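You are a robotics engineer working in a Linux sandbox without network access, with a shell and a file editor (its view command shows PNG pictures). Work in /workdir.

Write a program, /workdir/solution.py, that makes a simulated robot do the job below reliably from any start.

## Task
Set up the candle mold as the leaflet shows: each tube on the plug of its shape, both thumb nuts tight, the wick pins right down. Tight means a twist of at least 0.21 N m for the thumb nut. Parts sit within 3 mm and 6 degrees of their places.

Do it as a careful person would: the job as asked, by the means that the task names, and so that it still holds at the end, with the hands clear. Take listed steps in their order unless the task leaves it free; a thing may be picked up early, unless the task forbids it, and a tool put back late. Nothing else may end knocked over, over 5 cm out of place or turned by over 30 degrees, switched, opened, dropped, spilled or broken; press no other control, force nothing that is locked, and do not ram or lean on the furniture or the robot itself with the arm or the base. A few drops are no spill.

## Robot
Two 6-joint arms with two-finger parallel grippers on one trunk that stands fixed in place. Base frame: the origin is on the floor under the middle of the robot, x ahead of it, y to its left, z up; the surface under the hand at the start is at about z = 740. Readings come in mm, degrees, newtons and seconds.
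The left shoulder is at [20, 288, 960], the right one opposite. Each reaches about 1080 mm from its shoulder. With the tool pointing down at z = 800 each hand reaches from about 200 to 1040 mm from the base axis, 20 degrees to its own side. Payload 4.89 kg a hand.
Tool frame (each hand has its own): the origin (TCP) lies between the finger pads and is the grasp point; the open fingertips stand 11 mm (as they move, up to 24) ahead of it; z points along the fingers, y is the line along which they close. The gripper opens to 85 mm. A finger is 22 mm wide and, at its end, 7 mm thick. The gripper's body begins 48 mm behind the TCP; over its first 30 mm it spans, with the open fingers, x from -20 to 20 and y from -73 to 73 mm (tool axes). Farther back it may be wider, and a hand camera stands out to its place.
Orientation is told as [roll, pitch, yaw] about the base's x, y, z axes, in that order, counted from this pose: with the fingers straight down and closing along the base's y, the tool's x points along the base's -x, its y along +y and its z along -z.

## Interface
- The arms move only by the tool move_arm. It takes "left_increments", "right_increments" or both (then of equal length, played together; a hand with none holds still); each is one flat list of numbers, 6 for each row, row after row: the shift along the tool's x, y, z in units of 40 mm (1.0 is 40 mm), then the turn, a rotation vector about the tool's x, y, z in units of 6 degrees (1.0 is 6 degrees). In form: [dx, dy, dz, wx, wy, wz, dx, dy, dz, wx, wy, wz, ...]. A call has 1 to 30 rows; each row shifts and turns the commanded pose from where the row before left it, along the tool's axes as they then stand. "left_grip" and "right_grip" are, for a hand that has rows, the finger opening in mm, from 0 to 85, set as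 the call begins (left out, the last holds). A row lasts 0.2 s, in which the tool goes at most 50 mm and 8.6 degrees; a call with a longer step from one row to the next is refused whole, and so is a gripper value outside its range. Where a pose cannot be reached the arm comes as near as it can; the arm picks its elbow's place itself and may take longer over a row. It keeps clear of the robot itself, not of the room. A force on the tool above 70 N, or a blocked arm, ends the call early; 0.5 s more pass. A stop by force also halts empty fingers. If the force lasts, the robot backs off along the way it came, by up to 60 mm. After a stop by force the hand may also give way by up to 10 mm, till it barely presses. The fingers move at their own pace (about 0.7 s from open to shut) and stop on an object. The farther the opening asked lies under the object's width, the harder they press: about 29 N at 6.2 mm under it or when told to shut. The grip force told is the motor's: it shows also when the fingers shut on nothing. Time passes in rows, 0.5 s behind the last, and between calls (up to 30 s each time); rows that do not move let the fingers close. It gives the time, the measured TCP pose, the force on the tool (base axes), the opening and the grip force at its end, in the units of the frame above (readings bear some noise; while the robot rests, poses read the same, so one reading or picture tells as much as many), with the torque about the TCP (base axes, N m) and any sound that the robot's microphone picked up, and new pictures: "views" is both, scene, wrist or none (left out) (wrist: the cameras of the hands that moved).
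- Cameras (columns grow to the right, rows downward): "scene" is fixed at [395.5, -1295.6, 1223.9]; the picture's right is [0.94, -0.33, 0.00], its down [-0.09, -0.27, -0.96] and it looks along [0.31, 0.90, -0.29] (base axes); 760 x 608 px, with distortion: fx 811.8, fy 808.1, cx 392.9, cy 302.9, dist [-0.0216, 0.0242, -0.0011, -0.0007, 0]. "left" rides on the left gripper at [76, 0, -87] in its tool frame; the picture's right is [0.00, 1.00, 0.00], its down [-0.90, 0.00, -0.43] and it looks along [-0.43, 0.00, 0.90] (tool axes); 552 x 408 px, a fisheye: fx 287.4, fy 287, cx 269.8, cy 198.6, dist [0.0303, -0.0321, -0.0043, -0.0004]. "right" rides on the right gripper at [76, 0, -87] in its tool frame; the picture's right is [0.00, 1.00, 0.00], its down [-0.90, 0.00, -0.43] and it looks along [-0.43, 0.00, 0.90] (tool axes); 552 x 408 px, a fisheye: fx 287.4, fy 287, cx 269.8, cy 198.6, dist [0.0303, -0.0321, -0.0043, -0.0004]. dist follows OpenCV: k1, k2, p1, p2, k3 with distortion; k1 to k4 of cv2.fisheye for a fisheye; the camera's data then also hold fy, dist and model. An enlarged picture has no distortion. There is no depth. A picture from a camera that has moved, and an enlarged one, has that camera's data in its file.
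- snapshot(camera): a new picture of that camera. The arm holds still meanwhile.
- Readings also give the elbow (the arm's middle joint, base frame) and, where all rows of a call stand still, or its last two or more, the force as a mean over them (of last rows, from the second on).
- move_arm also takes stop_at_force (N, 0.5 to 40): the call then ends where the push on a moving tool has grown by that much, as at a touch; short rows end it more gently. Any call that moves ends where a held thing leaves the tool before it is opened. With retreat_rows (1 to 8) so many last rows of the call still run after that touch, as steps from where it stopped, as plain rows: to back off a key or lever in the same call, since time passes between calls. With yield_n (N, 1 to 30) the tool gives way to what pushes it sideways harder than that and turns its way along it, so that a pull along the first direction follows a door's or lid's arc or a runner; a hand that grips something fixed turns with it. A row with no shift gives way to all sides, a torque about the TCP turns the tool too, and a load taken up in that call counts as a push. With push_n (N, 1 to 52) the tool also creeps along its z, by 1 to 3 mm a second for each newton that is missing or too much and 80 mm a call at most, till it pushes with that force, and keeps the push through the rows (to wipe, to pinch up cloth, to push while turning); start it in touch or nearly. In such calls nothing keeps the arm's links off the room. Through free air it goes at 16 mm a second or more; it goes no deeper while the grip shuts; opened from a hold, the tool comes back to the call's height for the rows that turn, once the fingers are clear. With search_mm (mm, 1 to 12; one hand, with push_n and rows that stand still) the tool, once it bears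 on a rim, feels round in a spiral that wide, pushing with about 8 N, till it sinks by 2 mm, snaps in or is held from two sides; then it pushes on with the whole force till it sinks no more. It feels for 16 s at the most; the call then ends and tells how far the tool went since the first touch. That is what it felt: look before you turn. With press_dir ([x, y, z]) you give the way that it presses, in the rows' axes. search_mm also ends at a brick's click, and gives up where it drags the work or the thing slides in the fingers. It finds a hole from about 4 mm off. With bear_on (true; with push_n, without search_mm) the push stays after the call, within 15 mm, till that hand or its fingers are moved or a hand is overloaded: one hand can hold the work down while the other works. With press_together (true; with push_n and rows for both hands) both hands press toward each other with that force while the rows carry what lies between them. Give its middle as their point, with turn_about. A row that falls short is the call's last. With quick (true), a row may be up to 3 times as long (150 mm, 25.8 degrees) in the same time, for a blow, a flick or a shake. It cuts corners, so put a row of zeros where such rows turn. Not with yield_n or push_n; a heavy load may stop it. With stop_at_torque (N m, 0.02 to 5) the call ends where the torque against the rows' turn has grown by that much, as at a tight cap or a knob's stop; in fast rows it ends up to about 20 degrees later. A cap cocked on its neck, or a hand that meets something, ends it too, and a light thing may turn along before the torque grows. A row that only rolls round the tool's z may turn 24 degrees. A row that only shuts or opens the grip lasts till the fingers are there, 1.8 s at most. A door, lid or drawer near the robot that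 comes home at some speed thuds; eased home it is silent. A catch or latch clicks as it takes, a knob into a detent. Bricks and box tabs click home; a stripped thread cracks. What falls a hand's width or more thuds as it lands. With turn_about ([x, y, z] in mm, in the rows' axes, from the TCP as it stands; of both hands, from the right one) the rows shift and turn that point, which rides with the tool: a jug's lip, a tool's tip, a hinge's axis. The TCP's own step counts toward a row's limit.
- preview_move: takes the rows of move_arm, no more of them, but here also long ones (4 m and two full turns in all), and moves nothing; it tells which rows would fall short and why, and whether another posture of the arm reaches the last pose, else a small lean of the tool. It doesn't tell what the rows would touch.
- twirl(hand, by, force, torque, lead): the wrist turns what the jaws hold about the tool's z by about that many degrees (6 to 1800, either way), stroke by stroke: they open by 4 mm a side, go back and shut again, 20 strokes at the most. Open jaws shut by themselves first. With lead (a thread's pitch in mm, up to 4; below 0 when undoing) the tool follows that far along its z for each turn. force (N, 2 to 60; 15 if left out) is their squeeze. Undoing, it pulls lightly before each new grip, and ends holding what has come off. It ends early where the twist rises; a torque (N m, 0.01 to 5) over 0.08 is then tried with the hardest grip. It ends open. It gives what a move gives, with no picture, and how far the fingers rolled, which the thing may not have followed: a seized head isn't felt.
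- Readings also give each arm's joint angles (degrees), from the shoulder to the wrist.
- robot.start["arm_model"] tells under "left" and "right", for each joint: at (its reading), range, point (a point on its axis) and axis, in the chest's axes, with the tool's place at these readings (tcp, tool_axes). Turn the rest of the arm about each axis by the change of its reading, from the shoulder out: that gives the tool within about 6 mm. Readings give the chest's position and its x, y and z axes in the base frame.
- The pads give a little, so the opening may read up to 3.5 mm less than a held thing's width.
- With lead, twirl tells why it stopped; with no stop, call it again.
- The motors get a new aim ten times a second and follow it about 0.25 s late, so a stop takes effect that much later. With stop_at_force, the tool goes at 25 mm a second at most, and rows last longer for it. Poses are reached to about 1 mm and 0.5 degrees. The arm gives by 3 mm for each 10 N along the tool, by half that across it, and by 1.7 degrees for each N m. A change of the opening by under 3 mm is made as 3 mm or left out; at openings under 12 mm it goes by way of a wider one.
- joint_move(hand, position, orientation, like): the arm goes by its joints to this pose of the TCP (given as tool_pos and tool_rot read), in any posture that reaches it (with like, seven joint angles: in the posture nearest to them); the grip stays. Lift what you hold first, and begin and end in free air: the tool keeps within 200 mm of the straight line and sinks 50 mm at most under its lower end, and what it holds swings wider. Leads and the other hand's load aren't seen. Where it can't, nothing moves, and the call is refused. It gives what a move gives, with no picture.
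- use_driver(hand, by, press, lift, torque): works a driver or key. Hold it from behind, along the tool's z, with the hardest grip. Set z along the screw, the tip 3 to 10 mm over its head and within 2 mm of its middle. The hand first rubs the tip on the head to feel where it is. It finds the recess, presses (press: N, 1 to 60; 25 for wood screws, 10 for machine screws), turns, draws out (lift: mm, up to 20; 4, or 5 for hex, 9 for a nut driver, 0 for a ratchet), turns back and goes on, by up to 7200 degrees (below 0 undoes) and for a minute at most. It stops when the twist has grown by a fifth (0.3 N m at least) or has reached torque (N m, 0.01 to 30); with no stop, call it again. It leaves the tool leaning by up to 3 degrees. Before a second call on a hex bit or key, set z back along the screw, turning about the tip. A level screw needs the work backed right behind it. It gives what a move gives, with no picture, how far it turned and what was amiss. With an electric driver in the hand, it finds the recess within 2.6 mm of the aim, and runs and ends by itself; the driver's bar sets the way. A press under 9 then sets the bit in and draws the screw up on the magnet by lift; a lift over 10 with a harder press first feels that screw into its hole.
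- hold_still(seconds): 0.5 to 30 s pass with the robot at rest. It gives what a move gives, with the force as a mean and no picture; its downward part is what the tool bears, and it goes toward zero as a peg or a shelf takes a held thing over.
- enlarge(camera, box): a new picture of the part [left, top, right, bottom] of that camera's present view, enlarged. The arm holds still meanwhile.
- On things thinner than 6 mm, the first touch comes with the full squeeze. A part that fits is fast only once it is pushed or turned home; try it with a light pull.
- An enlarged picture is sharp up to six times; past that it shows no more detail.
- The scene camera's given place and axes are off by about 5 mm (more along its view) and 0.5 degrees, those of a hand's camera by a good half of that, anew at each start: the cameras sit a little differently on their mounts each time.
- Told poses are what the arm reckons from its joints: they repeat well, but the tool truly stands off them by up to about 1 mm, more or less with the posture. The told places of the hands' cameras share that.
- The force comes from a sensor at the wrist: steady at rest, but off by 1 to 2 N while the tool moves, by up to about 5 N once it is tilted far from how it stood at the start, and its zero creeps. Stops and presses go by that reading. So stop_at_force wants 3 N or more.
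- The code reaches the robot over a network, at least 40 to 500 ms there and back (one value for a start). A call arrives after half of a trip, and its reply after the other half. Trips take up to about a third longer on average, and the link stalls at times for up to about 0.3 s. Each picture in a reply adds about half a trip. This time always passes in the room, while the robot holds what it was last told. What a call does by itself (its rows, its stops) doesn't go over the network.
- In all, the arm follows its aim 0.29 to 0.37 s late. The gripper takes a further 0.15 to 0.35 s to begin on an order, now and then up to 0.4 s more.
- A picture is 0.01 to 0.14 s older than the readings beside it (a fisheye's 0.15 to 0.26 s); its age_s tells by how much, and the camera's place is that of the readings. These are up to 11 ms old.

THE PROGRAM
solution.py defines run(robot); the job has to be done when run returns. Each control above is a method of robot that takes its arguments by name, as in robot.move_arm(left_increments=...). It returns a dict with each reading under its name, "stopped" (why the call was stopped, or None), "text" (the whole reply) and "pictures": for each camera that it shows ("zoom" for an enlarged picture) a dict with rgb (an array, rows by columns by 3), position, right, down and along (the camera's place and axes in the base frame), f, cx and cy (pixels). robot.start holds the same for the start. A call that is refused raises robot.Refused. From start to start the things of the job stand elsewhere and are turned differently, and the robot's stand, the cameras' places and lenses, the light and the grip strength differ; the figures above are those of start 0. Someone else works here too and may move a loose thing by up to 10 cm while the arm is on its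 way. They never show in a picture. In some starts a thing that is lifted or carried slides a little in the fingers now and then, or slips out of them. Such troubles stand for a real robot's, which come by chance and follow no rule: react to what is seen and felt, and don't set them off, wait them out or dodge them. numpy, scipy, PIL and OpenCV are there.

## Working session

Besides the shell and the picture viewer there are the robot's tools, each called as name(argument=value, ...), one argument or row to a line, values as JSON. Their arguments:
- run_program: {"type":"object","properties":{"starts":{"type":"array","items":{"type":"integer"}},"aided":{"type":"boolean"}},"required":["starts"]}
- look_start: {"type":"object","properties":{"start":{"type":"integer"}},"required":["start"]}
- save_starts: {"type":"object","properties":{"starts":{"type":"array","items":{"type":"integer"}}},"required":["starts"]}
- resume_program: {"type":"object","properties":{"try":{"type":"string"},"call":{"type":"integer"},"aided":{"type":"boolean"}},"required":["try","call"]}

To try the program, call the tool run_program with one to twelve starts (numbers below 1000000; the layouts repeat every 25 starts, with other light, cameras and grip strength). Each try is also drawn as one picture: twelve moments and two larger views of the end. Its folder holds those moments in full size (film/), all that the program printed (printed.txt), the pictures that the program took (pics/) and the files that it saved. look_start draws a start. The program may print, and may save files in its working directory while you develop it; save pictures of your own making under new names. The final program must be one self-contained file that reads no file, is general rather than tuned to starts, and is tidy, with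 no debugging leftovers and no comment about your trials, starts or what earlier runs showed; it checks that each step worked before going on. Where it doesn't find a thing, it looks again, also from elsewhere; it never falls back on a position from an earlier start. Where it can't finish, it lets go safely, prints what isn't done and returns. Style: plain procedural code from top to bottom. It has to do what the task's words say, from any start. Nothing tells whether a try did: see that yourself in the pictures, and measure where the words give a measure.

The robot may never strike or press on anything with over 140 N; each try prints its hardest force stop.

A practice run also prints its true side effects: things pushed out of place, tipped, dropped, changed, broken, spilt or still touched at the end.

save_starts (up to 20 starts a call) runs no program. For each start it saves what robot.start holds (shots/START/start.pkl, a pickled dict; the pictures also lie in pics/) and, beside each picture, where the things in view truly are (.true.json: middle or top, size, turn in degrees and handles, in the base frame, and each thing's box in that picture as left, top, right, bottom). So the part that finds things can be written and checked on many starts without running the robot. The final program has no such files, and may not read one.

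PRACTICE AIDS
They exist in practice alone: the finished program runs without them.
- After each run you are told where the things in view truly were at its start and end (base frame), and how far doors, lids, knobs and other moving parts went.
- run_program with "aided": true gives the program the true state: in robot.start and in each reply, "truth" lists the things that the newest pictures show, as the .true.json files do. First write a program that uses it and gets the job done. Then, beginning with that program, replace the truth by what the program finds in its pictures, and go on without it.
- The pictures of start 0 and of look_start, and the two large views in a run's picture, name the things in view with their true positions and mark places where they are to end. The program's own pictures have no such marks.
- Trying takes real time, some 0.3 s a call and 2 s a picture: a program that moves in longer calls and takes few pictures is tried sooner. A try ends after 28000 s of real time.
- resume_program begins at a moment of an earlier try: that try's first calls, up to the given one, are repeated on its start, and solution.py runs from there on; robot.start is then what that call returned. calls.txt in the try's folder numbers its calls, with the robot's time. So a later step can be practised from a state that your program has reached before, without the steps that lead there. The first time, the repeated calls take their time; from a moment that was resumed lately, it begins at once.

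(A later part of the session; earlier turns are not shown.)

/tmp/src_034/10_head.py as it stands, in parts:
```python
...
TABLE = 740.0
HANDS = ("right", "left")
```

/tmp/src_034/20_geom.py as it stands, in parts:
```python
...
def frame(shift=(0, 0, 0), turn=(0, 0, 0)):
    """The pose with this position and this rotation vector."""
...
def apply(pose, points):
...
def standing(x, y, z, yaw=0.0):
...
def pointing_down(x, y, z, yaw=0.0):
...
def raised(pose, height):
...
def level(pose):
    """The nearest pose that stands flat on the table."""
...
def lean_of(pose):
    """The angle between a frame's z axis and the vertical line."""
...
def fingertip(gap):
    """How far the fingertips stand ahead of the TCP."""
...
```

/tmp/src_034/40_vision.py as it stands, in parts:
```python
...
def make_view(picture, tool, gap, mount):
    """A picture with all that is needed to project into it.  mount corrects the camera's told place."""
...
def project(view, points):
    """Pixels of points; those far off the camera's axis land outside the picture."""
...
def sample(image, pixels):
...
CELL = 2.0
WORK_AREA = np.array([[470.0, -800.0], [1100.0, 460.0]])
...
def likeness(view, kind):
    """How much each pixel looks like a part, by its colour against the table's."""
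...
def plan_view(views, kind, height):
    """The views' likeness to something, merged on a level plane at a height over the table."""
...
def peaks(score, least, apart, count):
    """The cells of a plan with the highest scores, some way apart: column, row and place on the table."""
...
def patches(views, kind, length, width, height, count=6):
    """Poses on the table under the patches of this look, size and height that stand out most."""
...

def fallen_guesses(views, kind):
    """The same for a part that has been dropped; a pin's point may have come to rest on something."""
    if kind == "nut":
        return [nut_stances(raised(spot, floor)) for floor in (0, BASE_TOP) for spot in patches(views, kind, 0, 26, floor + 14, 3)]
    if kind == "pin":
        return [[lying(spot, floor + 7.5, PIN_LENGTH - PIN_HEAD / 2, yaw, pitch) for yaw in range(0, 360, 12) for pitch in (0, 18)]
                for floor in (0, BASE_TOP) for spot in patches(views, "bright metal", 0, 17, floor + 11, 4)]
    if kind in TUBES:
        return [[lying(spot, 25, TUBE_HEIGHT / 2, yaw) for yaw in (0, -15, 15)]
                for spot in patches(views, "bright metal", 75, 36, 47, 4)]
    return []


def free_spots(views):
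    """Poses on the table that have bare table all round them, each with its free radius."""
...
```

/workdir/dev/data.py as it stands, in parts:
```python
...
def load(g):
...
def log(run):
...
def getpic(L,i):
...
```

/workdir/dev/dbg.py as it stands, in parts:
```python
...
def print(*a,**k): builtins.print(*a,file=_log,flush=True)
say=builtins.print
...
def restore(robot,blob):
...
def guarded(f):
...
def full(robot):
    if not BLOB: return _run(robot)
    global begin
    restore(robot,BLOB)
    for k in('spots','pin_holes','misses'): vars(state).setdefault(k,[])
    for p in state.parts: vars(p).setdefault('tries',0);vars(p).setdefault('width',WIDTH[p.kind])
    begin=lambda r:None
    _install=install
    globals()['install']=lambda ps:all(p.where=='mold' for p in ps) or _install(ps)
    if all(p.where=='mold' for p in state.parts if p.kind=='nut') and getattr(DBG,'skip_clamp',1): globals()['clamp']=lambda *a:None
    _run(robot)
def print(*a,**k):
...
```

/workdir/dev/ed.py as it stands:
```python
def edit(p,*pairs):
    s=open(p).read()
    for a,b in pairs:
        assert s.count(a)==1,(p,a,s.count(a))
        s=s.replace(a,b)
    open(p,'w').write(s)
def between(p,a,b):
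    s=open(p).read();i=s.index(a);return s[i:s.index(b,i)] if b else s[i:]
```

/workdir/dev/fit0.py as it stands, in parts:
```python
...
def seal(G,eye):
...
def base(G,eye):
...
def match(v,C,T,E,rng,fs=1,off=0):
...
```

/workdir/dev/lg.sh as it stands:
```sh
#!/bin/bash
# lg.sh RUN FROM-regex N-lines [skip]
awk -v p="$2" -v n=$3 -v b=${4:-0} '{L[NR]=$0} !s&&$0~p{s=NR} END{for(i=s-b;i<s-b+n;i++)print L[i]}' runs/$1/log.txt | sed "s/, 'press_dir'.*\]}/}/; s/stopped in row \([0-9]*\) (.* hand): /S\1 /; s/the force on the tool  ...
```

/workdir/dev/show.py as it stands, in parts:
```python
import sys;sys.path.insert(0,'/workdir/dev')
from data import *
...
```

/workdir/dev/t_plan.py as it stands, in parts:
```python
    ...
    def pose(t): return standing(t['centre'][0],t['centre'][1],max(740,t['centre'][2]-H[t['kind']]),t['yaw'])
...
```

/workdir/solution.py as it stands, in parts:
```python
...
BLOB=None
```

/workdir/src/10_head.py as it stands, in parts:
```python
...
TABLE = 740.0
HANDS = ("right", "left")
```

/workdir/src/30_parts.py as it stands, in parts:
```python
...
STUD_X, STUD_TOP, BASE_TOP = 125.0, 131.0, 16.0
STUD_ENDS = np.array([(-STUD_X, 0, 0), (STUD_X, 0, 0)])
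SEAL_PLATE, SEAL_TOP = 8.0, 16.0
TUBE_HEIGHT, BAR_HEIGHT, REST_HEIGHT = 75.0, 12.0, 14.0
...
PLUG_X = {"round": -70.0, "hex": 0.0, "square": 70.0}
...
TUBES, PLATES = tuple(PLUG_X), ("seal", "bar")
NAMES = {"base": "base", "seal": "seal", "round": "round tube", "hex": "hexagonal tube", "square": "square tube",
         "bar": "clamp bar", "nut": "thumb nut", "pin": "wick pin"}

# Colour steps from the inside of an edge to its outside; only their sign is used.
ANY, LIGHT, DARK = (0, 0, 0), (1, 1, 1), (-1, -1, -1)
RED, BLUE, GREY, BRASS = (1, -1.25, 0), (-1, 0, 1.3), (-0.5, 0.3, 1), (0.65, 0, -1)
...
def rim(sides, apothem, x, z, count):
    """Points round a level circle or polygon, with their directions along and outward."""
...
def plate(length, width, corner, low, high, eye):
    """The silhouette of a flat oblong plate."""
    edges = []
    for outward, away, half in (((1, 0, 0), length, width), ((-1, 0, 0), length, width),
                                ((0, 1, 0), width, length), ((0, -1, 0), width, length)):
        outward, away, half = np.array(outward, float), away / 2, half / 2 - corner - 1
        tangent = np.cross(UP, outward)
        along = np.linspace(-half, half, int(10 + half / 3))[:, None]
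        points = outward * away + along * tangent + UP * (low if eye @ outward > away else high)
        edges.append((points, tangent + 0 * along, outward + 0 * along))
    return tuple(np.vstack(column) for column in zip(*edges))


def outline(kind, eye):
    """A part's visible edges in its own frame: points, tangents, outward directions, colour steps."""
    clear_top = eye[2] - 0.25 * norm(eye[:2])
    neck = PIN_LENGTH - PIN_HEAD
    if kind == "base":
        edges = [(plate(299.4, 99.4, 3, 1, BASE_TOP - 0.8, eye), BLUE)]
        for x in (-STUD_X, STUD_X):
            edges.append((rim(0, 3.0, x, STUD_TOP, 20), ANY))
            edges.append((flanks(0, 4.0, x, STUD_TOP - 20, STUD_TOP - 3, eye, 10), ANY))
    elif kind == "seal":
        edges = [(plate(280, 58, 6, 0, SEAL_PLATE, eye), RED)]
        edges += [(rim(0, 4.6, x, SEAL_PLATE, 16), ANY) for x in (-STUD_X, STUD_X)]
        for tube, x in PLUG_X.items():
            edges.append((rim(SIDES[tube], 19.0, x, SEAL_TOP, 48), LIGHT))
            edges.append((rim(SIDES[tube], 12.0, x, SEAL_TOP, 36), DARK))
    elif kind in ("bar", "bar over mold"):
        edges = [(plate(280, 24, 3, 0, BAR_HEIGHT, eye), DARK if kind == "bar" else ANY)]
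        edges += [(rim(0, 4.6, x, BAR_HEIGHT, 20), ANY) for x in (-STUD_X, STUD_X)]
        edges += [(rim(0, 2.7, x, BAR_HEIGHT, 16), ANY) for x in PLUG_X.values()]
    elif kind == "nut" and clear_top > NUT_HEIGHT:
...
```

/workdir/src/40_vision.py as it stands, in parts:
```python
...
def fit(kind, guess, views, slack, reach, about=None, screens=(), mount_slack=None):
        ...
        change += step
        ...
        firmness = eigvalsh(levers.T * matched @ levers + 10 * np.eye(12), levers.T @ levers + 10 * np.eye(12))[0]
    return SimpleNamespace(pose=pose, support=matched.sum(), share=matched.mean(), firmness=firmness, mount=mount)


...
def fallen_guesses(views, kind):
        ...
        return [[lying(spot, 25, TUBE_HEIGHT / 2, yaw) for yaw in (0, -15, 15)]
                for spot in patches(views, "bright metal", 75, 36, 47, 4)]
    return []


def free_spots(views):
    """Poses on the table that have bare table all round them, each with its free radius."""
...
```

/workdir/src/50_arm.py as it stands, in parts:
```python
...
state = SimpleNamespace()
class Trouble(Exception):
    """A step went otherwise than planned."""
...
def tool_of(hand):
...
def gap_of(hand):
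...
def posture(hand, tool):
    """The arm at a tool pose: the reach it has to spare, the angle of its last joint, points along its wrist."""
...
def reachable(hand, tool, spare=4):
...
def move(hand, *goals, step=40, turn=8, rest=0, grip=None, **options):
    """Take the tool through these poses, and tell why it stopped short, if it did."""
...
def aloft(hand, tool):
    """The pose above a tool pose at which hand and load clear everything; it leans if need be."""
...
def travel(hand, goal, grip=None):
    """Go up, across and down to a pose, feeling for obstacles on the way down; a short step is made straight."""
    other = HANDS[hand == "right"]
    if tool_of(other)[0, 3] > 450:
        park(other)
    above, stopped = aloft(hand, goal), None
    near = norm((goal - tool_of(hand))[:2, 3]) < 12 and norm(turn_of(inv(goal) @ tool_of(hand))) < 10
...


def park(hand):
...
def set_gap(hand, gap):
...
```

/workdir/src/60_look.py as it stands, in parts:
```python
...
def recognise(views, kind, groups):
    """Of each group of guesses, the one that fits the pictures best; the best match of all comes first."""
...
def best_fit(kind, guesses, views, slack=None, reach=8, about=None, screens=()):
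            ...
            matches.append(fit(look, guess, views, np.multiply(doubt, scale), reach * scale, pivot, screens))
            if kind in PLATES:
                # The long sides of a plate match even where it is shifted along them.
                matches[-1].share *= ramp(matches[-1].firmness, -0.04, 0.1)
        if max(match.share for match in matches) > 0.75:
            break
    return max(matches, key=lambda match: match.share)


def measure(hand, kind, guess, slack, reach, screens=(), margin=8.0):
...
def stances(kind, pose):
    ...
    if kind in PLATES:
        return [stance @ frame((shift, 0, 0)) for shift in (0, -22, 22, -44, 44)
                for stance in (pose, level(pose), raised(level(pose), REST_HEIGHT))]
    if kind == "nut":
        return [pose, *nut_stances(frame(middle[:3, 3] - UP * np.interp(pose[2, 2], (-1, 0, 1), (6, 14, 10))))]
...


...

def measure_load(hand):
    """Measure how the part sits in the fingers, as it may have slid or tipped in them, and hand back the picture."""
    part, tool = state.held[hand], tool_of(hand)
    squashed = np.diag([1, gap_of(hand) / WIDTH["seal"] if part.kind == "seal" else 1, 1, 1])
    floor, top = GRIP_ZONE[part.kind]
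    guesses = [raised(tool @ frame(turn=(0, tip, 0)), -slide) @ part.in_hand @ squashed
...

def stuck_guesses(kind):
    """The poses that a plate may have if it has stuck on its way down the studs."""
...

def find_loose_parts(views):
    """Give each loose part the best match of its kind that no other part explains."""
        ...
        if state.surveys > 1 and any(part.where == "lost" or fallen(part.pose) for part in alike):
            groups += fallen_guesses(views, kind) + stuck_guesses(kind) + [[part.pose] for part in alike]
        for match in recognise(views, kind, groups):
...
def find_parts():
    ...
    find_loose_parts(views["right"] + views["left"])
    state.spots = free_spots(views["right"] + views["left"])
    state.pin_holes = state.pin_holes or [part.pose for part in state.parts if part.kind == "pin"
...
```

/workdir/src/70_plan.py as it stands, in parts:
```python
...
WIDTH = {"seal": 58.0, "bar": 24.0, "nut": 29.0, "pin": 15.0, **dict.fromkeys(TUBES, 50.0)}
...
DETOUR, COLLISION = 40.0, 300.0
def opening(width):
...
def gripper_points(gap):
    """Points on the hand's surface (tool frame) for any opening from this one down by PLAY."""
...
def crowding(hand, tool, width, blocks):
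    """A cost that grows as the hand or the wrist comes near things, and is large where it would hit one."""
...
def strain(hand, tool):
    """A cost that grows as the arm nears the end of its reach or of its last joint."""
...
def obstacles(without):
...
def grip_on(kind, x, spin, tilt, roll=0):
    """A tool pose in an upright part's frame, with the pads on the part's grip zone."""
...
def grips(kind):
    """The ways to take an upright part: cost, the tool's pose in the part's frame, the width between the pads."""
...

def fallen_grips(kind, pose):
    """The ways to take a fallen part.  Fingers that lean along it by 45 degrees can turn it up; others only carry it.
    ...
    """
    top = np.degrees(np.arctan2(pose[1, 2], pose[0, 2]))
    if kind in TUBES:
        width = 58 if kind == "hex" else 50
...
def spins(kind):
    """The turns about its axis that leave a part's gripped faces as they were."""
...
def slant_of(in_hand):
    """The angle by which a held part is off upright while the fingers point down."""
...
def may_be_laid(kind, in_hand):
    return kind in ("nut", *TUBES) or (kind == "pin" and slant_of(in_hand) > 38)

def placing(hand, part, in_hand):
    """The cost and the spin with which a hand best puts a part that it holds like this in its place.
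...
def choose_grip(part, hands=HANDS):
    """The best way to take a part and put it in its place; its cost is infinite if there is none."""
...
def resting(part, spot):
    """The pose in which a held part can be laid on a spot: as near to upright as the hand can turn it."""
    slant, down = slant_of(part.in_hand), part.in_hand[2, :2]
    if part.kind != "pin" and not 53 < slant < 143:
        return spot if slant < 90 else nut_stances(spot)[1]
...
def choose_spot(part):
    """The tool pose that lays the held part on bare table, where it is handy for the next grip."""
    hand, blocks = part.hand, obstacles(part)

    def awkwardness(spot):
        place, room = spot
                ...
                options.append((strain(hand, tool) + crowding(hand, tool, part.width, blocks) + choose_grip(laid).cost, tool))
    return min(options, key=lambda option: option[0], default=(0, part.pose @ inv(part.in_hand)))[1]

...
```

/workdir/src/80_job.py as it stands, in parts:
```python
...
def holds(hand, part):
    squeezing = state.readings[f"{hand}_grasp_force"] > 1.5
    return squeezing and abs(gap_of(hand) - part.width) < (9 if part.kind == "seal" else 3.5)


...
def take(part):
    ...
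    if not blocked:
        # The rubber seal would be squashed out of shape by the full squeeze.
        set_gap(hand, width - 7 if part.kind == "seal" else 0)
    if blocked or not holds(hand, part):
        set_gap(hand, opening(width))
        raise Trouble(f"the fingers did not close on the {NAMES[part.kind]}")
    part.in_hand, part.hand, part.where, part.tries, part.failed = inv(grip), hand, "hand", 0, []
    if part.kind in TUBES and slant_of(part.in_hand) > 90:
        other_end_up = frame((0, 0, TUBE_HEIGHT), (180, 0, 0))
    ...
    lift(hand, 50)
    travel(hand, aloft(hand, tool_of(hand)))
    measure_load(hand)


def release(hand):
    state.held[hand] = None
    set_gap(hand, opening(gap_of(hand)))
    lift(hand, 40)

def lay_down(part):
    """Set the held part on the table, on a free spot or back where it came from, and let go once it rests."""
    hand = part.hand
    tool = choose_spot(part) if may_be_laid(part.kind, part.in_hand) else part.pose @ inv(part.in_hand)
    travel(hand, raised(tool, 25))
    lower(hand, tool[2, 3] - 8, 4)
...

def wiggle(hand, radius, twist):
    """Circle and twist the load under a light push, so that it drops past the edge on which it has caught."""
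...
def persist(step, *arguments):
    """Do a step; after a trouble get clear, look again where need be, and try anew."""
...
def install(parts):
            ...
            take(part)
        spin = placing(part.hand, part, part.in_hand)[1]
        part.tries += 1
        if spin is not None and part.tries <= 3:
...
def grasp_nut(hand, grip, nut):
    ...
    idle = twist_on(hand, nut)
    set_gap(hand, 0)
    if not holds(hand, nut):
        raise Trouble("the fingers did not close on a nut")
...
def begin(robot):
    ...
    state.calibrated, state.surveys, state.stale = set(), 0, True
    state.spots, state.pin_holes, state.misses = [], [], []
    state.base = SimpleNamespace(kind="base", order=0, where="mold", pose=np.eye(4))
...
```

View /workdir/v/s.jpg

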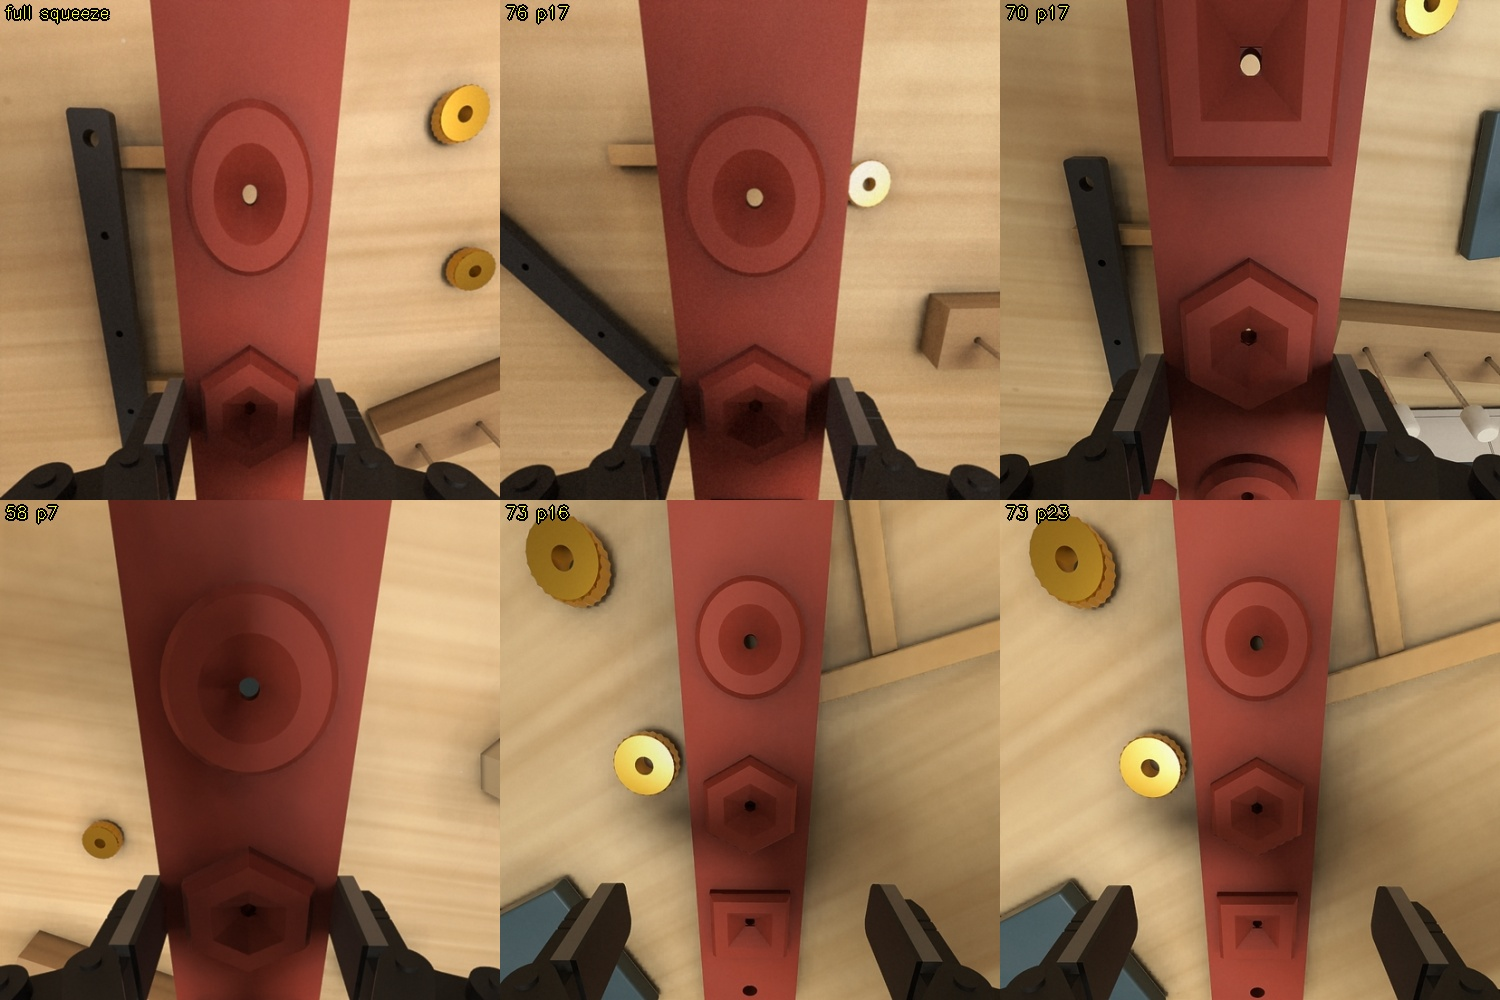

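```bash
cd /workdir && python3 - <<'EOF'
import glob,re,os
for d in sorted(glob.glob('runs/022*')+glob.glob('runs/034*')+glob.glob('runs/036*')):
    f=d+'/log.txt' if os.path.exists(d+'/log.txt') else d+'/printed.txt'
    kind=None;t0=None;out=[];n=0
    for l in open(f):
        m=re.match(r'(\w+) grip',l)
        if m: kind=m[1]
        m=re.match(r'\s+t(\d+) move_arm \w+ (\{.*\}) \[([^\]]*)\].*gap (\S+) (\S+) (.*)',l)
        if m:
            if re.search(r"_grip': (0|51)\.0\}",m[2]): t0=int(m[1]);n+=1;z0=float(m[3].split(',')[2]);bad='held thing' in m[6]
            elif 'held thing' in m[6]: out.append(f"{kind}#{n}{'!'*bad}+{int(m[1])-t0}s,{float(m[3].split(',')[2])-z0:.0f}up")
        if 'left the fingers' in l and 'TROUBLE' in l: out.append(f'{kind}#{n} at feed')
    if out: print(d[-2:],*out)
EOF
```

```text
27 round#2+4s,149up square#5+23s,149up
33 round#2+4s,147up
34 round#2+2s,50up
42 nut#6+3s,125up nut#11+2s,35up
45 round#2+2s,50up
58 seal#1 at feed
61 round#2+2s,50up bar#7+4s,69up
70 seal#1+11s,152up
71 bar#5+2s,49up
72 square#4+10s,160up nut#8+5s,119up
73 seal#1!+2s,46up seal#2!+1s,36up seal#3!+1s,30up seal#4!+1s,37up
76 seal#1+12s,150up
77 round#2+2s,50up
78 seal#1!+1s,34up seal#3!+2s,34up square#7+4s,74up
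79 seal#1+0s,16up nut#8+4s,79up
```

```bash
cd /workdir && python3 - <<'EOF'
import glob,re,os,numpy as np
from collections import defaultdict
D=defaultdict(list)
for d in sorted(glob.glob('runs/022*')+glob.glob('runs/034*')+glob.glob('runs/036*')):
    f=d+'/log.txt' if os.path.exists(d+'/log.txt') else d+'/printed.txt'
    L=open(f).read().split('\n');k=0
    for i,l in enumerate(L):
        if re.match(r'\w+ grip',l): k=0
        if 'in hand' in l and 'fit#' in L[i-1]:
            k+=1
            m=re.search(r'fit#\d+ (.*?) pics.* d \[([^\]]*)\]',L[i-1]);v=np.array(m[2].split(),float)
            D[m[1]].append((d[-2:],k,v))
for k,a in D.items():
    if 'pin' in k: continue
    print(k,len(a),'sd z %.2f'%np.std([v[2] for _,_,v in a]),' '.join(f'{s}/{n}:z{v[2]:.1f},x{v[0]:.1f},r{max(abs(v[3:5])):.1f}' for s,n,v in a if abs(v[2])>1.8 or max(abs(v[3:5]))>2.5))
EOF
```

```text
seal 70 sd z 1.51 34/1:z-3.5,x0.1,r2.1 58/1:z-5.3,x0.4,r0.2 60/1:z-1.9,x-1.0,r0.1 63/1:z-2.0,x0.3,r0.3 72/2:z-2.3,x-0.5,r0.7 76/1:z-3.8,x0.2,r0.4 79/1:z-9.9,x2.6,r14.6
round 66 sd z 0.49 79/1:z-2.2,x0.4,r0.6
hex 64 sd z 1.52 61/2:z-6.8,x-0.1,r0.2 69/2:z-6.3,x1.5,r0.6 71/2:z-2.9,x-0.3,r0.1 72/2:z-7.6,x0.4,r0.5
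square 64 sd z 1.29 33/1:z2.1,x-0.6,r0.9 56/1:z-3.1,x0.2,r0.7 68/2:z-1.9,x-0.1,r1.0 73/1:z-3.1,x0.5,r0.8 77/2:z-7.2,x-0.6,r0.1 78/2:z-4.8,x0.6,r0.5
bar over mold 25 sd z 0.32 
nut 128 sd z 0.45 
bar 54 sd z 0.32 57/3:z-0.6,x-3.0,r6.3 57/4:z-0.0,x-2.9,r5.8 57/3:z-0.4,x-3.4,r7.3 57/4:z0.1,x-1.7,r6.3 57/3:z0.1,x-3.2,r7.0 57/4:z-0.1,x-1.6,r6.5
```

```bash
cd /workdir && grep -m1 "mark" runs/036_start73/log.txt && python3 - <<'EOF'
import sys;sys.path.insert(0,'dev')
from ed import *
edit('src/80_job.py',
('''        # The rubber seal would be squashed out of shape by the full squeeze.
        set_gap(hand, width - 7 if part.kind == "seal" else 0)
''','''        set_gap(hand, 0)
'''),
('''    squeezing = state.readings[f"{hand}_grasp_force"] > 1.5
    return squeezing and abs(gap_of(hand) - part.width) < (9 if part.kind == "seal" else 3.5)
''','''    give = 25 if part.kind == "seal" else 3.5
    return state.readings[f"{hand}_grasp_force"] > 1.5 and -3.5 < part.width - gap_of(hand) < give
'''))
EOF
cat > dev/e5.py <<'EOF'
def only_seal(robot):
    if BLOB: restore(robot,BLOB)
    else: begin(robot)
    persist(install,state.parts[:1])
    say('done')
run=guarded(only_seal)
EOF
python3 dev/build.py 036_start73:34 dev/dbg.py dev/e5.py
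```

```text
== mark 34 seal t=88 real=100
```

resume_program(
  try="036_start73",
  call=34,
)

```text
start 73: the program ran to its end; ended at 155 s after 32 calls; force stops 0; side effects: none; picture: runs/037_start73/film.png
truly, at the start (base frame, mm): mold base middle [663.0, 40.0, 805.0], turned 88.0 degrees; mold seal middle [697.0, -227.0, 759.0], turned 150.0 degrees; round mold tube middle [675.0, 311.0, 777.0], turned -110.0 degrees; hexagonal mold tube middle [828.0, 110.0, 777.0], turned 81.0 degrees; square mold tube middle [932.0, 172.0, 777.0], turned -59.0 degrees; clamp bar middle [751.0, -523.0, 746.0], turned -106.0 degrees; wick pin middle [888.0, -32.0, 802.0], turned -72.0 degrees; wick pin middle [902.0, -81.0, 802.0], turned -72.0 degrees; wick pin middle [919.0, -127.0, 802.0], turned -72.0 degrees; thumb nut middle [738.0, -193.0, 748.0], turned -104.0 degrees; thumb nut middle [820.0, -213.0, 748.0], turned -104.0 degrees
truly, at the end (base frame, mm): mold base middle [663.0, 40.0, 805.0], turned 88.0 degrees; mold seal middle [663.0, 40.0, 764.0], turned 88.0 degrees; round mold tube middle [675.0, 311.0, 777.0], turned -110.0 degrees; hexagonal mold tube middle [828.0, 110.0, 777.0], turned 81.0 degrees; square mold tube middle [932.0, 172.0, 777.0], turned -59.0 degrees; clamp bar middle [751.0, -523.0, 746.0], turned -106.0 degrees; wick pin middle [888.0, -32.0, 802.0], turned -72.0 degrees; wick pin middle [902.0, -81.0, 802.0], turned -72.0 degrees; wick pin middle [919.0, -127.0, 802.0], turned -72.0 degrees; thumb nut middle [738.0, -193.0, 748.0], turned -104.0 degrees; thumb nut middle [820.0, -213.0, 748.0], turned -104.0 degrees; pin block middle [903.0, -81.0, 758.0], turned -72.0 degrees; parts rest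 middle [802.0, -332.0, 747.0], turned -14.0 degrees; mold leaflet middle [1105.0, 114.0, 873.0], turned -88.0 degrees
done
```

```bash
cd /workdir && dev/lg.sh 037_start73 'mark [0-9]+ seal' 40 0 | grep -v '^$'
```

```text
== mark 34 seal t=88 real=0
seal grip 6.9 right 58.0 [679.17 -217.67 769.38 -179.63 -4.73 -29.96]
 fit#1 seal pics[0] share 0.83 [697.93 -227.44 751.05 -0. 4.42 150.01] d [0.44 -0.78 0.69 0.37 -0.3 -0.04]
 t105 right {'right_grip': 0.0} [679.9, -216.6, 771.2] F [-0.3, 0.1, 3.0] M [-0.03, 0.02, 0.0] gap 45.1 23.4 
 fit#2 seal pics[1] share 0.82 [697.16 -226.87 909.16 -0.01 4.33 150.03] d [0.57 -0.46 -1.26 0.31 0.04 -0.07]
 in hand [19.43 -0.36 21.96 -179.7 -0.04 -179.93] gap 45.1 23.1
 fit#4 base pics[2] share 0.88 [663.27 39.81 740. -0.01 -0.01 88.1 ] d [-0.38 -0.39 -0. -0.01 -0.01 -0.01]
 fit#6 seal pics[3] share 0.75 [664.1 39.79 878.98 0.11 0.06 87.85] d [0.26 -0.09 0.11 0.02 -0.07 0.02]
 in hand [19.17 -0.43 21.85 -179.69 0.04 -179.95] gap 45.1 23.1
 hover [-0.08 -0.35 138.79 0.12 0.07 -0.25]
 t134 right {'saf': 5} [664.2, 59.1, 892.7] F [-0.3, 0.2, 0.8] M [-0.03, 0.03, 0.01] gap 45.1 23.6 S2 
 t140 right {'push_n': 4} [664.0, 58.6, 876.5] F [-0.7, 0.3, -1.0] M [0.0, 0.0, -0.01] gap 58.1 24.1 
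 t141 right {'saf': 5} [664.0, 58.4, 866.2] F [-0.4, 0.3, 1.6] M [-0.05, 0.07, 0.03] gap 58.1 23.6 S3 
 t147 right {'push_n': 4} [663.8, 58.6, 854.8] F [-0.8, 0.2, -1.1] M [0.05, 0.02, 0.1] gap 58.1 23.9 
 touch True [0.03 -0.41 13.65 -0.18 -0.03 -0.05]
 t152 right {'right_grip': 70.1} [663.7, 59.1, 774.5] F [-0.4, 0.3, 0.5] M [-0.02, -0.04, 0.02] gap 70.3 0.1 
 fit#19 seal pics[4] share 0.75 [663.8 40.16 755.83 0.07 -0.04 88.1 ] d [0.37 -0.51 -0.17 0.07 -0.03 -0. ]
```

```bash
cd /workdir && python3 - <<'EOF'
import sys;sys.path.insert(0,'dev')
from ed import *
edit('src/30_parts.py',
('''    """The silhouette of a flat oblong plate."""
    edges = []
''','''    """The silhouette of a flat oblong plate."""
    edges, (back, front) = [], (low, high) if eye[2] > low else (high, low)
'''),
('UP * (low if eye @ outward > away else high)','UP * (back if eye @ outward > away else front)'),
('''    elif kind == "seal":
        edges = [(plate(280, 58, 6, 0, SEAL_PLATE, eye), RED)]
''','''    elif kind == "seal" and eye[2] < 0:
        edges = [(plate(280, 58, 6, 0, SEAL_PLATE, eye), RED)]
        edges += [(rim(0, 4.6, x, 0, 16), ANY) for x in (-STUD_X, STUD_X)]
        edges += [(rim(0, 2.3, x, 0, 16), ANY) for x in PLUG_X.values()]
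    elif kind == "seal":
        edges = [(plate(280, 58, 6, 0, SEAL_PLATE, eye), RED)]
'''))
edit('src/40_vision.py',
('''def fallen_guesses(views, kind):''','''def plate_over(views, kind, spot):
    """The pose, at any height and slant near a spot, in which a plate best covers what looks like it in all views."""
    half = 29 if kind == "seal" else 12
    probes = np.array([(x, side * (half + out), 5, -np.sign(out)) for x in np.linspace(-125, 125, 6)
                       for side in (-1, 1) for out in (-6, 8)] +
                      [(end * (140 + out), y, 5, -np.sign(out)) for y in (-half / 2, 0, half / 2)
                       for end in (-1, 1) for out in (-8, 10)])
    masks = [cv2.GaussianBlur(likeness(view, kind), (0, 0), 2) for view in views]
    random = np.random.default_rng(0)
    moves = random.uniform((-70, -50, 0, -35, -40, -25), (70, 50, 130, 35, 40, 25), (1500, 6))
    for _ in range(12):
        turns = Rotation.from_euler("xyz", moves[:, 3:], degrees=True).as_matrix()
        points = apply(spot, probes[:, :3] @ turns.transpose(0, 2, 1) + moves[:, None, :3])
        scores = sum(sample(mask, project(view, points)) for view, mask in zip(views, masks)) @ probes[:, 3]
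        best = moves[np.argsort(-scores)[:40]]
        moves = random.multivariate_normal(best.mean(axis=0), 1.5 * np.cov(best.T), 600)
    return spot @ frame(best[0, :3], Rotation.from_euler("xyz", best[0, 3:], degrees=True).as_rotvec(degrees=True))


def fallen_guesses(views, kind):'''))
EOF
cat > dev/t_plate.py <<'EOF'
import sys,re,time;sys.path.insert(0,'/workdir/dev')
from data import *
load(globals())
np.set_printoptions(precision=1,suppress=True,linewidth=170)
def pr(T): return np.r_[T[:3,3], Rotation.from_matrix(T[:3,:3]).as_euler('xyz',degrees=True)]
kind=sys.argv[1]
for a in sys.argv[2:]:
    r,ns=a.split(':');L=log(r)
    for n in eval('['+ns+']'):
        views=[make_view(*getpic(L,i)) for i in range(n,n+6)]
        t=time.time()
        for spot in patches(views,kind,280,58 if kind=='seal' else 26,40,2):
            P=plate_over(views,kind,spot);out=''
            for flip in (np.eye(4),frame((0,0,8),(180,0,0)))[:1+(kind=='seal')]:
                m=recognise(views,kind,[[P@flip@standing(0,0,0,e) for e in (0,180)]])[0];out+=f' | {m.share:.2f} {pr(m.pose)}'
            print(r[-2:],n,'%.1fs'%(time.time()-t),pr(P),out)
EOF
python3 dev/t_plate.py seal 036_start70:18,24,30,36 036_start76:18,24,30,36 034_start58:20,26,32,38
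```

```text
70 18 1.6s [ 839.6 -221.5  813.   -11.4   20.9  133.7]  | 0.72 [ 839.5 -220.3  811.9  -16.3   20.6  134.1] | 0.89 [ 836.  -220.   819.8 -164.9  -20.7  -46. ]
70 18 2.1s [ 839.5 -221.4  813.2  -11.3   21.   133.7]  | 0.72 [ 839.5 -220.3  811.9  -16.3   20.6  134.1] | 0.89 [ 836.  -220.   819.8  164.9   20.7  134. ]
70 24 1.6s [ 840.6 -222.   814.2  -12.5   20.4  133.8]  | 0.75 [ 839.  -220.2  813.7  -16.6   20.7  134. ] | 0.85 [ 835.5 -219.6  822.   162.8   21.1  134.1]
70 24 2.0s [ 840.5 -221.9  814.2  -12.5   20.5  133.9]  | 0.75 [ 839.  -220.2  813.7  -16.6   20.7  134. ] | 0.85 [ 835.5 -219.6  822.   162.8   21.1  134.1]
70 30 1.6s [ 840.1 -222.   812.7  -14.3   20.3  134. ]  | 0.66 [ 840.4 -218.3  809.9  -16.2   20.3  134.3] | 0.76 [ 838.  -215.2  814.8 -167.1  -19.9  -45.2]
70 30 2.1s [ 839.9 -222.   812.9  -14.3   20.3  134. ]  | 0.34 [ 841.3 -207.8  798.1  -17.4   19.4  135.4] | 0.76 [ 838.  -215.2  814.9  167.1   20.   134.8]
70 36 1.5s [ 840.9 -222.   813.3  -11.7   20.4  134. ]  | 0.68 [ 838.8 -220.5  813.3  -16.4   20.7  133.9] | 0.90 [ 835.2 -219.9  820.9  163.5   20.8  134. ]
70 36 1.9s [ 840.9 -222.   813.3  -11.8   20.3  134. ]  | 0.68 [ 838.8 -220.5  813.3  -16.4   20.7  133.9] | 0.90 [ 835.2 -219.9  820.9 -163.5  -20.8  -46. ]
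76 18 1.7s [ 758.1 -147.5  763.    -1.    -0.1  106.4]  | 0.29 [ 756.3 -145.   763.8    1.8   -2.4  -72.6] | 0.75 [ 756.9 -146.6  772.3 -179.3   -0.1  -73.2]
76 18 2.2s [ 758.1 -147.5  763.1   -1.4   -0.1  106.4]  | 0.29 [ 756.3 -145.   763.8    1.9   -2.4  -72.6] | 0.76 [ 756.9 -146.6  772.3 -179.3   -0.1  -73.2]
76 24 1.7s [ 758.8 -147.9  762.9    0.1   -0.1  106.4]  | 0.30 [ 758.8 -147.8  763.4    7.1   -0.8  106.6] | 0.78 [ 757.1 -148.   772.3  179.7   -0.4  106.5]
76 24 2.2s [ 758.7 -148.   762.7    0.2   -0.2  106.4]  | 0.30 [ 758.8 -147.7  763.4    7.1   -0.7  106.6] | 0.78 [ 757.1 -148.   772.3  179.7   -0.4  106.5]
76 30 1.7s [ 758.2 -146.4  763.1   -3.9   -0.1  106.2]  | 0.33 [ 757.7 -147.   763.3    2.7    0.9  -73.7] | 0.81 [ 757.5 -147.   771.5 -178.6    0.7  -73.7]
76 30 2.2s [ 758.3 -146.5  763.2   -4.1   -0.1  106.1]  | 0.33 [ 757.7 -147.   763.3    2.8    0.9  -73.7] | 0.81 [ 757.5 -147.   771.5  178.5   -0.7  106.3]
76 36 1.8s [ 758.6 -147.5  763.2    0.2   -0.1  106.5]  | 0.31 [ 756.4 -147.4  764.     6.     1.2  -74.1] | 0.73 [ 755.8 -147.   772.4  174.3   -0.5  106.2]
76 36 2.4s [ 758.6 -147.6  763.4    0.1   -0.   106.4]  | 0.31 [ 756.4 -147.4  764.     6.     1.2  -74.1] | 0.73 [ 755.8 -147.1  772.4 -174.3    0.5  -73.8]
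58 20 1.5s [714.2 -51.9 828.2   4.3   4.5   7.7]  | 0.76 [714.8 -52.3 829.2   5.1   5.    8.1] | 0.84 [ 715.6  -53.   838.6  176.1   -4.4 -172. ]
58 20 1.9s [714.2 -51.9 828.2   4.4   4.4   7.8]  | 0.76 [714.8 -52.3 829.2   5.1   5.    8.1] | 0.84 [ 715.6  -53.   838.6  176.1   -4.4 -172. ]
58 26 1.5s [713.6 -52.6 828.3   5.7   4.8   8.3]  | 0.72 [716.9 -53.3 827.9   5.7   4.7   7.9] | 0.80 [ 717.8  -53.8  836.4  174.    -5.  -172.2]
58 26 1.9s [713.9 -52.6 828.    4.5   4.9   8. ]  | 0.72 [716.9 -53.3 827.9   5.7   4.7   7.9] | 0.80 [ 717.8  -53.8  836.4  174.    -5.  -172.2]
58 32 1.5s [714.9 -51.6 828.2   6.    4.3   7.8]  | 0.74 [714.3 -51.6 828.5   5.3   5.1   8.1] | 0.75 [ 715.   -51.7  837.1 -178.9    4.9    8. ]
58 32 2.0s [714.8 -51.6 828.3   6.2   4.5   7.8]  | 0.74 [714.3 -51.6 828.5   5.3   5.1   8.1] | 0.76 [ 715.   -51.7  837.1  178.9   -4.9 -172. ]
58 38 1.5s [713.9 -52.6 828.4   4.7   4.5   7.7]  | 0.74 [714.7 -52.  827.7   5.6   4.5   7.9] | 0.87 [ 715.4  -52.8  836.4  175.9   -4.9 -172. ]
58 38 2.0s [714.  -52.5 828.3   4.5   4.6   7.8]  | 0.74 [714.7 -52.  827.7   5.6   4.5   7.9] | 0.87 [ 715.4  -52.7  836.5 -176.     4.9    8. ]
```

```bash
cd /workdir && python3 - <<'EOF'
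import sys;sys.path.insert(0,'dev')
from ed import *
edit('src/30_parts.py',('\n# Colour steps from','TURNED_OVER = frame((0, 0, SEAL_PLATE), (180, 0, 0))\n\n# Colour steps from'))
edit('src/40_vision.py',
('''    return SimpleNamespace(pose=pose, support=matched.sum(), share=matched.mean(), firmness=firmness, mount=mount)
''','''    # The outline of the seal's plain underside matches its top as well, so it counts for less.
    share = matched.mean() * (0.6 if kind == "seal" and pose[2, 2] < -0.3 else 1)
    return SimpleNamespace(pose=pose, support=matched.sum(), share=share, firmness=firmness, mount=mount)
'''),
('''                for spot in patches(views, "bright metal", 75, 36, 47, 4)]
    return []
''','''                for spot in patches(views, "bright metal", 75, 36, 47, 4)]
    poses = [plate_over(views, kind, spot) for spot in patches(views, kind, 280, WIDTH[kind], 40, 2 if kind == "seal" else 4)]
    poses += [pose @ TURNED_OVER for pose in poses if kind == "seal"]
    return [[pose @ standing(0, 0, 0, end) for end in (0, 180)] for pose in poses]
'''),
('''    half = 29 if kind == "seal" else 12
''','''    half = WIDTH[kind] / 2
'''),
(between('src/40_vision.py','def free_spots',None),'''def free_room(views):
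    """A plan that tells how far the bare table reaches all round each cell."""
    bare = np.pad(plan_view(views, "bare table", 5) > 0.6, 1).astype(np.uint8)
    return cv2.distanceTransform(bare, cv2.DIST_L2, 5)[1:-1, 1:-1] * CELL
'''))
edit('src/60_look.py',
(between('src/60_look.py','def stuck_guesses','def find_loose_parts'),''),
(' + stuck_guesses(kind)',''),
('state.spots = free_spots(','state.room = free_room('),
('''        return [stance @ frame((shift, 0, 0)) for shift in (0, -22, 22, -44, 44)
                for stance in (pose, level(pose), raised(level(pose), REST_HEIGHT))]
''','''        ways = [pose, level(pose), raised(level(pose), REST_HEIGHT)]
        ways += [pose @ TURNED_OVER @ standing(0, 0, 0, end) for end in (0, 180) if kind == "seal"]
        return [way @ frame((shift, 0, 0)) for shift in (0, -22, 22, -44, 44) for way in ways]
'''),
('''    squashed = np.diag([1, gap_of(hand) / WIDTH["seal"] if part.kind == "seal" else 1, 1, 1])
''','''    squashed = squash_of(part)
'''),
('''def measure_load(hand):''','''def squash_of(part):
    """The scaling of a held part: the rubber seal gives to the width between the fingers."""
    return np.diag([1, gap_of(part.hand) / WIDTH["seal"] if part.kind == "seal" else 1, 1, 1])


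def measure_load(hand):'''))
edit('src/70_plan.py',
('''def fallen_grips(kind, pose):''','''def upturned_seal_grip(x, spin, tilt):
    """A deep, leaning grip from the seal's underside; the plugs keep it off the table."""
    return TURNED_OVER @ raised(grip_on("seal", x, spin, tilt), -5)


def fallen_grips(kind, pose):'''),
('''    top = np.degrees(np.arctan2(pose[1, 2], pose[0, 2]))
    if kind in TUBES:''','''    if kind in PLATES:
        return grips(kind) if pose[2, 2] > 0 else [
            (abs(x) / 8, upturned_seal_grip(x, spin, tilt), WIDTH[kind])
            for x in (-20, 20, -35, 35, -50, 50) for spin in spins(kind) for tilt in (-30, 30)]
    top = np.degrees(np.arctan2(pose[1, 2], pose[0, 2]))
    if kind in TUBES:'''),
('''    return kind in ("nut", *TUBES) or (kind == "pin" and slant_of(in_hand) > 38)''','''    return kind != "pin" or slant_of(in_hand) > 38'''),
('''    if part.kind != "pin" and not 53 < slant < 143:''','''    if part.kind in PLATES or (part.kind != "pin" and not 53 < slant < 143):'''),
(between('src/70_plan.py','    def awkwardness(spot):','    return min(options, key=lambda option: option[0], default'),
'''    axis = np.linspace(*STUD_ENDS, 7) if part.kind in PLATES else np.zeros((1, 3))

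    def awkwardness(place):
        room = sample(state.room, (apply(place, axis)[None, :, :2] - WORK_AREA[0]) / CELL).min()
        spare = posture(hand, pointing_down(*place[:2, 3], TABLE + 60)).spare
        return (max(0, 110 - room) / 5 + COLLISION * (room < 35) + max(0, 200 - spare) / 10
                + norm(place[:3, 3] - state.base.pose[:3, 3]) / 50)

    places = [standing(*spot, TABLE, yaw) for _, _, spot in peaks(state.room, 45, 60, 40) for yaw in range(0, 360, 30)]
    options = []
    for place in sorted(places, key=awkwardness)[:36]:
        tool = resting(part, place) @ inv(part.in_hand)
        if reachable(hand, tool, 30):
            laid = SimpleNamespace(**{**vars(part), "pose": tool @ part.in_hand, "failed": []})
            cost = awkwardness(place) + strain(hand, tool) + crowding(hand, tool, part.width, blocks)
            options.append((cost + choose_grip(laid).cost, tool))
'''),
('''    hand, blocks = part.hand, obstacles(part)

    axis''','''    hand, blocks = part.hand, obstacles(part)
    axis'''))
edit('src/50_arm.py',('''    other = HANDS[hand == "right"]
    if tool_of(other)[0, 3] > 450:
        park(other)
''','''    if tool_of(OTHER[hand])[0, 3] > 450:
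        park(OTHER[hand])
'''))
edit('src/10_head.py',('HANDS = ("right", "left")\n','HANDS = ("right", "left")\nOTHER = {"right": "left", "left": "right"}\n'))
edit('src/80_job.py',
('''    part.in_hand, part.hand, part.where, part.tries, part.failed = inv(grip), hand, "hand", 0, []
''','''    part.in_hand, part.hand, part.where, part.tries = inv(grip), hand, "hand", 0
'''),
('''    travel(hand, aloft(hand, tool_of(hand)))
    measure_load(hand)
''','''    travel(hand, aloft(hand, tool_of(hand)))
    measure_load(hand)
    if part.kind in PLATES and (part.in_hand @ grip)[2, 3] > 4 and len(part.failed) == 1:
        lay_down(part, back=True)
        raise Trouble(f"the {NAMES[part.kind]} has slid to the fingertips")
    part.failed = []
'''),
('''def lay_down(part):''','''def lay_down(part, back=False):'''),
('''    tool = choose_spot(part) if may_be_laid(part.kind, part.in_hand) else part.pose @ inv(part.in_hand)
''','''    tool = choose_spot(part) if may_be_laid(part.kind, part.in_hand) and not back else part.pose @ inv(part.in_hand)
'''),
('''def wiggle(hand, radius, twist):''','''def hand_over(seal):
    """Hold the upturned seal on end and let the other hand take it from the side of the plugs."""
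    giver, taker, held_at = seal.hand, OTHER[seal.hand], inv(seal.in_hand)
    facing_taker = frame((540, 0, 1070), (-90 if taker == "left" else 90, 0, 0))
    stand = min((facing_taker @ standing(0, 0, 0, end) for end in (-90, 90)), key=lambda stand: (stand @ held_at)[2, 2])
    beside = -25 * np.sign(apply(held_at, (0, 0, fingertip(seal.width)))[0])
    grip = min((raised(grip_on("seal", beside, spin, -45), -4) for spin in spins("seal")), key=lambda grip: (stand @ grip)[2, 2])
    travel(giver, raised(tool_of(giver), stand[2, 3] - tool_of(giver)[2, 3]))
    stopped = move(giver, stand @ held_at, step=25, turn=6, rest=1)
    stopped = stopped or move(taker, stand @ grip @ frame((0, 0, -70)), step=25, turn=6, rest=1, grip=opening(seal.width))
    match = measure(taker, "seal", stand @ squash_of(seal), (5, 5, 5, 3, 3, 3), 8)
    if stopped or match.share < 0.3 or move(taker, match.pose @ inv(squash_of(seal)) @ grip, step=10, stop_at_force=6):
        raise Trouble("the seal could not be handed over")
    set_gap(taker, 0)
    if not holds(taker, seal):
        raise Trouble("the fingers did not close on the seal")
    seal.hand, seal.in_hand, state.held[giver], state.held[taker] = taker, inv(grip), None, seal
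    set_gap(giver, 85)
    park(giver)
    measure_load(taker)


def wiggle(hand, radius, twist):'''),
('''        spin = placing(part.hand, part, part.in_hand)[1]
''','''        if part.kind == "seal" and slant_of(part.in_hand) > 90:
            hand_over(part)
        spin = placing(part.hand, part, part.in_hand)[1]
'''),
('''    state.spots, state.pin_holes, state.misses = [], [], []''','''    state.pin_holes, state.misses = [], []'''))
edit('dev/dbg.py',("for k in('spots','pin_holes','misses'): vars(state).setdefault(k,[])","state.stale=state.stale or not hasattr(state,'room')"))
EOF
cat > /tmp/t.py <<'EOF'
import sys;sys.path.insert(0,'/workdir/dev')
from data import *
load(globals())
for t in (-45,45):
    g=grip_on('seal',0,0,t);print(t,apply(g,(100,0,-87)),g[:3,3])
for giver in HANDS:
  taker=OTHER[giver]
  for x in(-20,50):
    for spin in (0,180):
      for tilt in(-30,30):
        held_at=upturned_seal_grip(x,spin,tilt)
        f=frame((540, 0, 1070), (-90 if taker == "left" else 90, 0, 0))
        stand=min((f@standing(0,0,0,e) for e in(-90,90)),key=lambda s:(s@held_at)[2,2])
        b=-25*np.sign(apply(held_at,(0,0,19.5))[0])
        grip=min((raised(grip_on('seal',b,s,-45),-4) for s in (0,180)),key=lambda g:(stand@g)[2,2])
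        A,B=stand@held_at,stand@grip
        pa,pb=apply(A,gripper_points(57.)),apply(B,gripper_points(70.))
        from scipy.spatial.distance import cdist
        print(giver,x,spin,tilt,'lean %.0f %.0f'%(lean_of(A),lean_of(B)),'last %.0f %.0f'%(posture(giver,A).last_joint,posture(taker,B).last_joint),'spare %.0f %.0f'%(posture(giver,A).spare,posture(taker,B).spare),'gap %.0f'%cdist(pa,pb).min())
EOF
python3 /tmp/t.py; grep mark runs/036_start76/log.txt | head -2;grep mark runs/036_start70/log.txt | head -2
```

```text
-45 [-148.98    0.     12.16] [-16.75   0.    21.35]
45 [  7.56   0.   153.58] [16.75  0.   21.35]
right -20 0 -30 lean 60 45 last 105 -106 spare 347 328 gap 9
right -20 0 30 lean 60 45 last -75 -106 spare 366 301 gap 24
right -20 180 -30 lean 60 45 last 105 -106 spare 366 301 gap 24
right -20 180 30 lean 60 45 last -75 -106 spare 347 328 gap 9
right 50 0 -30 lean 60 45 last 105 -106 spare 378 301 gap 45
right 50 0 30 lean 60 45 last -75 -106 spare 331 328 gap 25
right 50 180 -30 lean 60 45 last 105 -106 spare 331 328 gap 25
right 50 180 30 lean 60 45 last -75 -106 spare 378 301 gap 45
left -20 0 -30 lean 60 45 last -105 106 spare 347 328 gap 9
left -20 0 30 lean 60 45 last 75 106 spare 366 301 gap 24
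left -20 180 -30 lean 60 45 last -105 106 spare 366 301 gap 24
left -20 180 30 lean 60 45 last 75 106 spare 347 328 gap 9
left 50 0 -30 lean 60 45 last -105 106 spare 378 301 gap 45
left 50 0 30 lean 60 45 last 75 106 spare 331 328 gap 25
left 50 180 -30 lean 60 45 last -105 106 spare 331 328 gap 25
left 50 180 30 lean 60 45 last 75 106 spare 378 301 gap 45
== mark 34 seal t=87 real=96
== mark 46 seal t=130 real=126
== mark 34 seal t=82 real=99
== mark 46 seal t=123 real=129
```

```bash
cd /workdir && sed -i 's/grip_on("seal", beside, spin, -45)/grip_on("seal", beside, spin, 45)/' src/80_job.py && python3 - <<'EOF'
import sys;sys.path.insert(0,'dev')
from ed import *
edit('dev/e5.py',("    if BLOB: restore(robot,BLOB)\n","    if BLOB: restore(robot,BLOB);state.stale=state.stale or not hasattr(state,'room')\n"))
EOF
python3 dev/build.py 036_start76:46 dev/dbg.py dev/e5.py
```

```text
(no output)
```

resume_program(
  try="036_start76",
  call=46,
)

```text
start 76: the program ran to its end; ended at 346 s after 70 calls; force stops 0; side effects: none; picture: runs/038_start76/film.png
truly, at the start (base frame, mm): mold base middle [732.0, -108.0, 805.0], turned 97.0 degrees; mold seal middle [845.0, -439.0, 762.0], turned 0.0 degrees; round mold tube middle [863.0, 182.0, 777.0], turned 73.0 degrees; hexagonal mold tube middle [937.0, -40.0, 777.0], turned -82.0 degrees; square mold tube middle [919.0, 92.0, 777.0], turned 29.0 degrees; clamp bar middle [833.0, -610.0, 754.0], turned -138.0 degrees; wick pin middle [881.0, -178.0, 802.0], turned -89.0 degrees; wick pin middle [880.0, -230.0, 802.0], turned -89.0 degrees; wick pin middle [883.0, -278.0, 802.0], turned -89.0 degrees; thumb nut middle [650.0, -361.0, 748.0], turned -99.0 degrees; thumb nut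 middle [778.0, -368.0, 748.0], turned -79.0 degrees; parts rest middle [845.0, -471.0, 747.0], turned 0.0 degrees; pin block middle [882.0, -230.0, 758.0], turned -89.0 degrees
truly, at the end (base frame, mm): mold base middle [732.0, -108.0, 805.0], turned 98.0 degrees; mold seal middle [732.0, -109.0, 764.0], turned 97.0 degrees; round mold tube middle [863.0, 182.0, 777.0], turned 73.0 degrees; hexagonal mold tube middle [937.0, -40.0, 777.0], turned -82.0 degrees; square mold tube middle [919.0, 92.0, 777.0], turned 29.0 degrees; clamp bar middle [833.0, -611.0, 754.0], turned -138.0 degrees; wick pin middle [881.0, -178.0, 802.0], turned -89.0 degrees; wick pin middle [880.0, -230.0, 802.0], turned -89.0 degrees; wick pin middle [883.0, -278.0, 802.0], turned -89.0 degrees; thumb nut middle [650.0, -361.0, 748.0], turned -99.0 degrees; thumb nut middle [778.0, -368.0, 748.0], turned -79.0 degrees; pin block middle [882.0, -230.0, 758.0], turned -89.0 degrees; parts rest middle [846.0, -472.0, 747.0], turned 0.0 degrees; mold leaflet middle [1092.0, 71.0, 873.0], turned -93.0 degrees
lay seal | done
```

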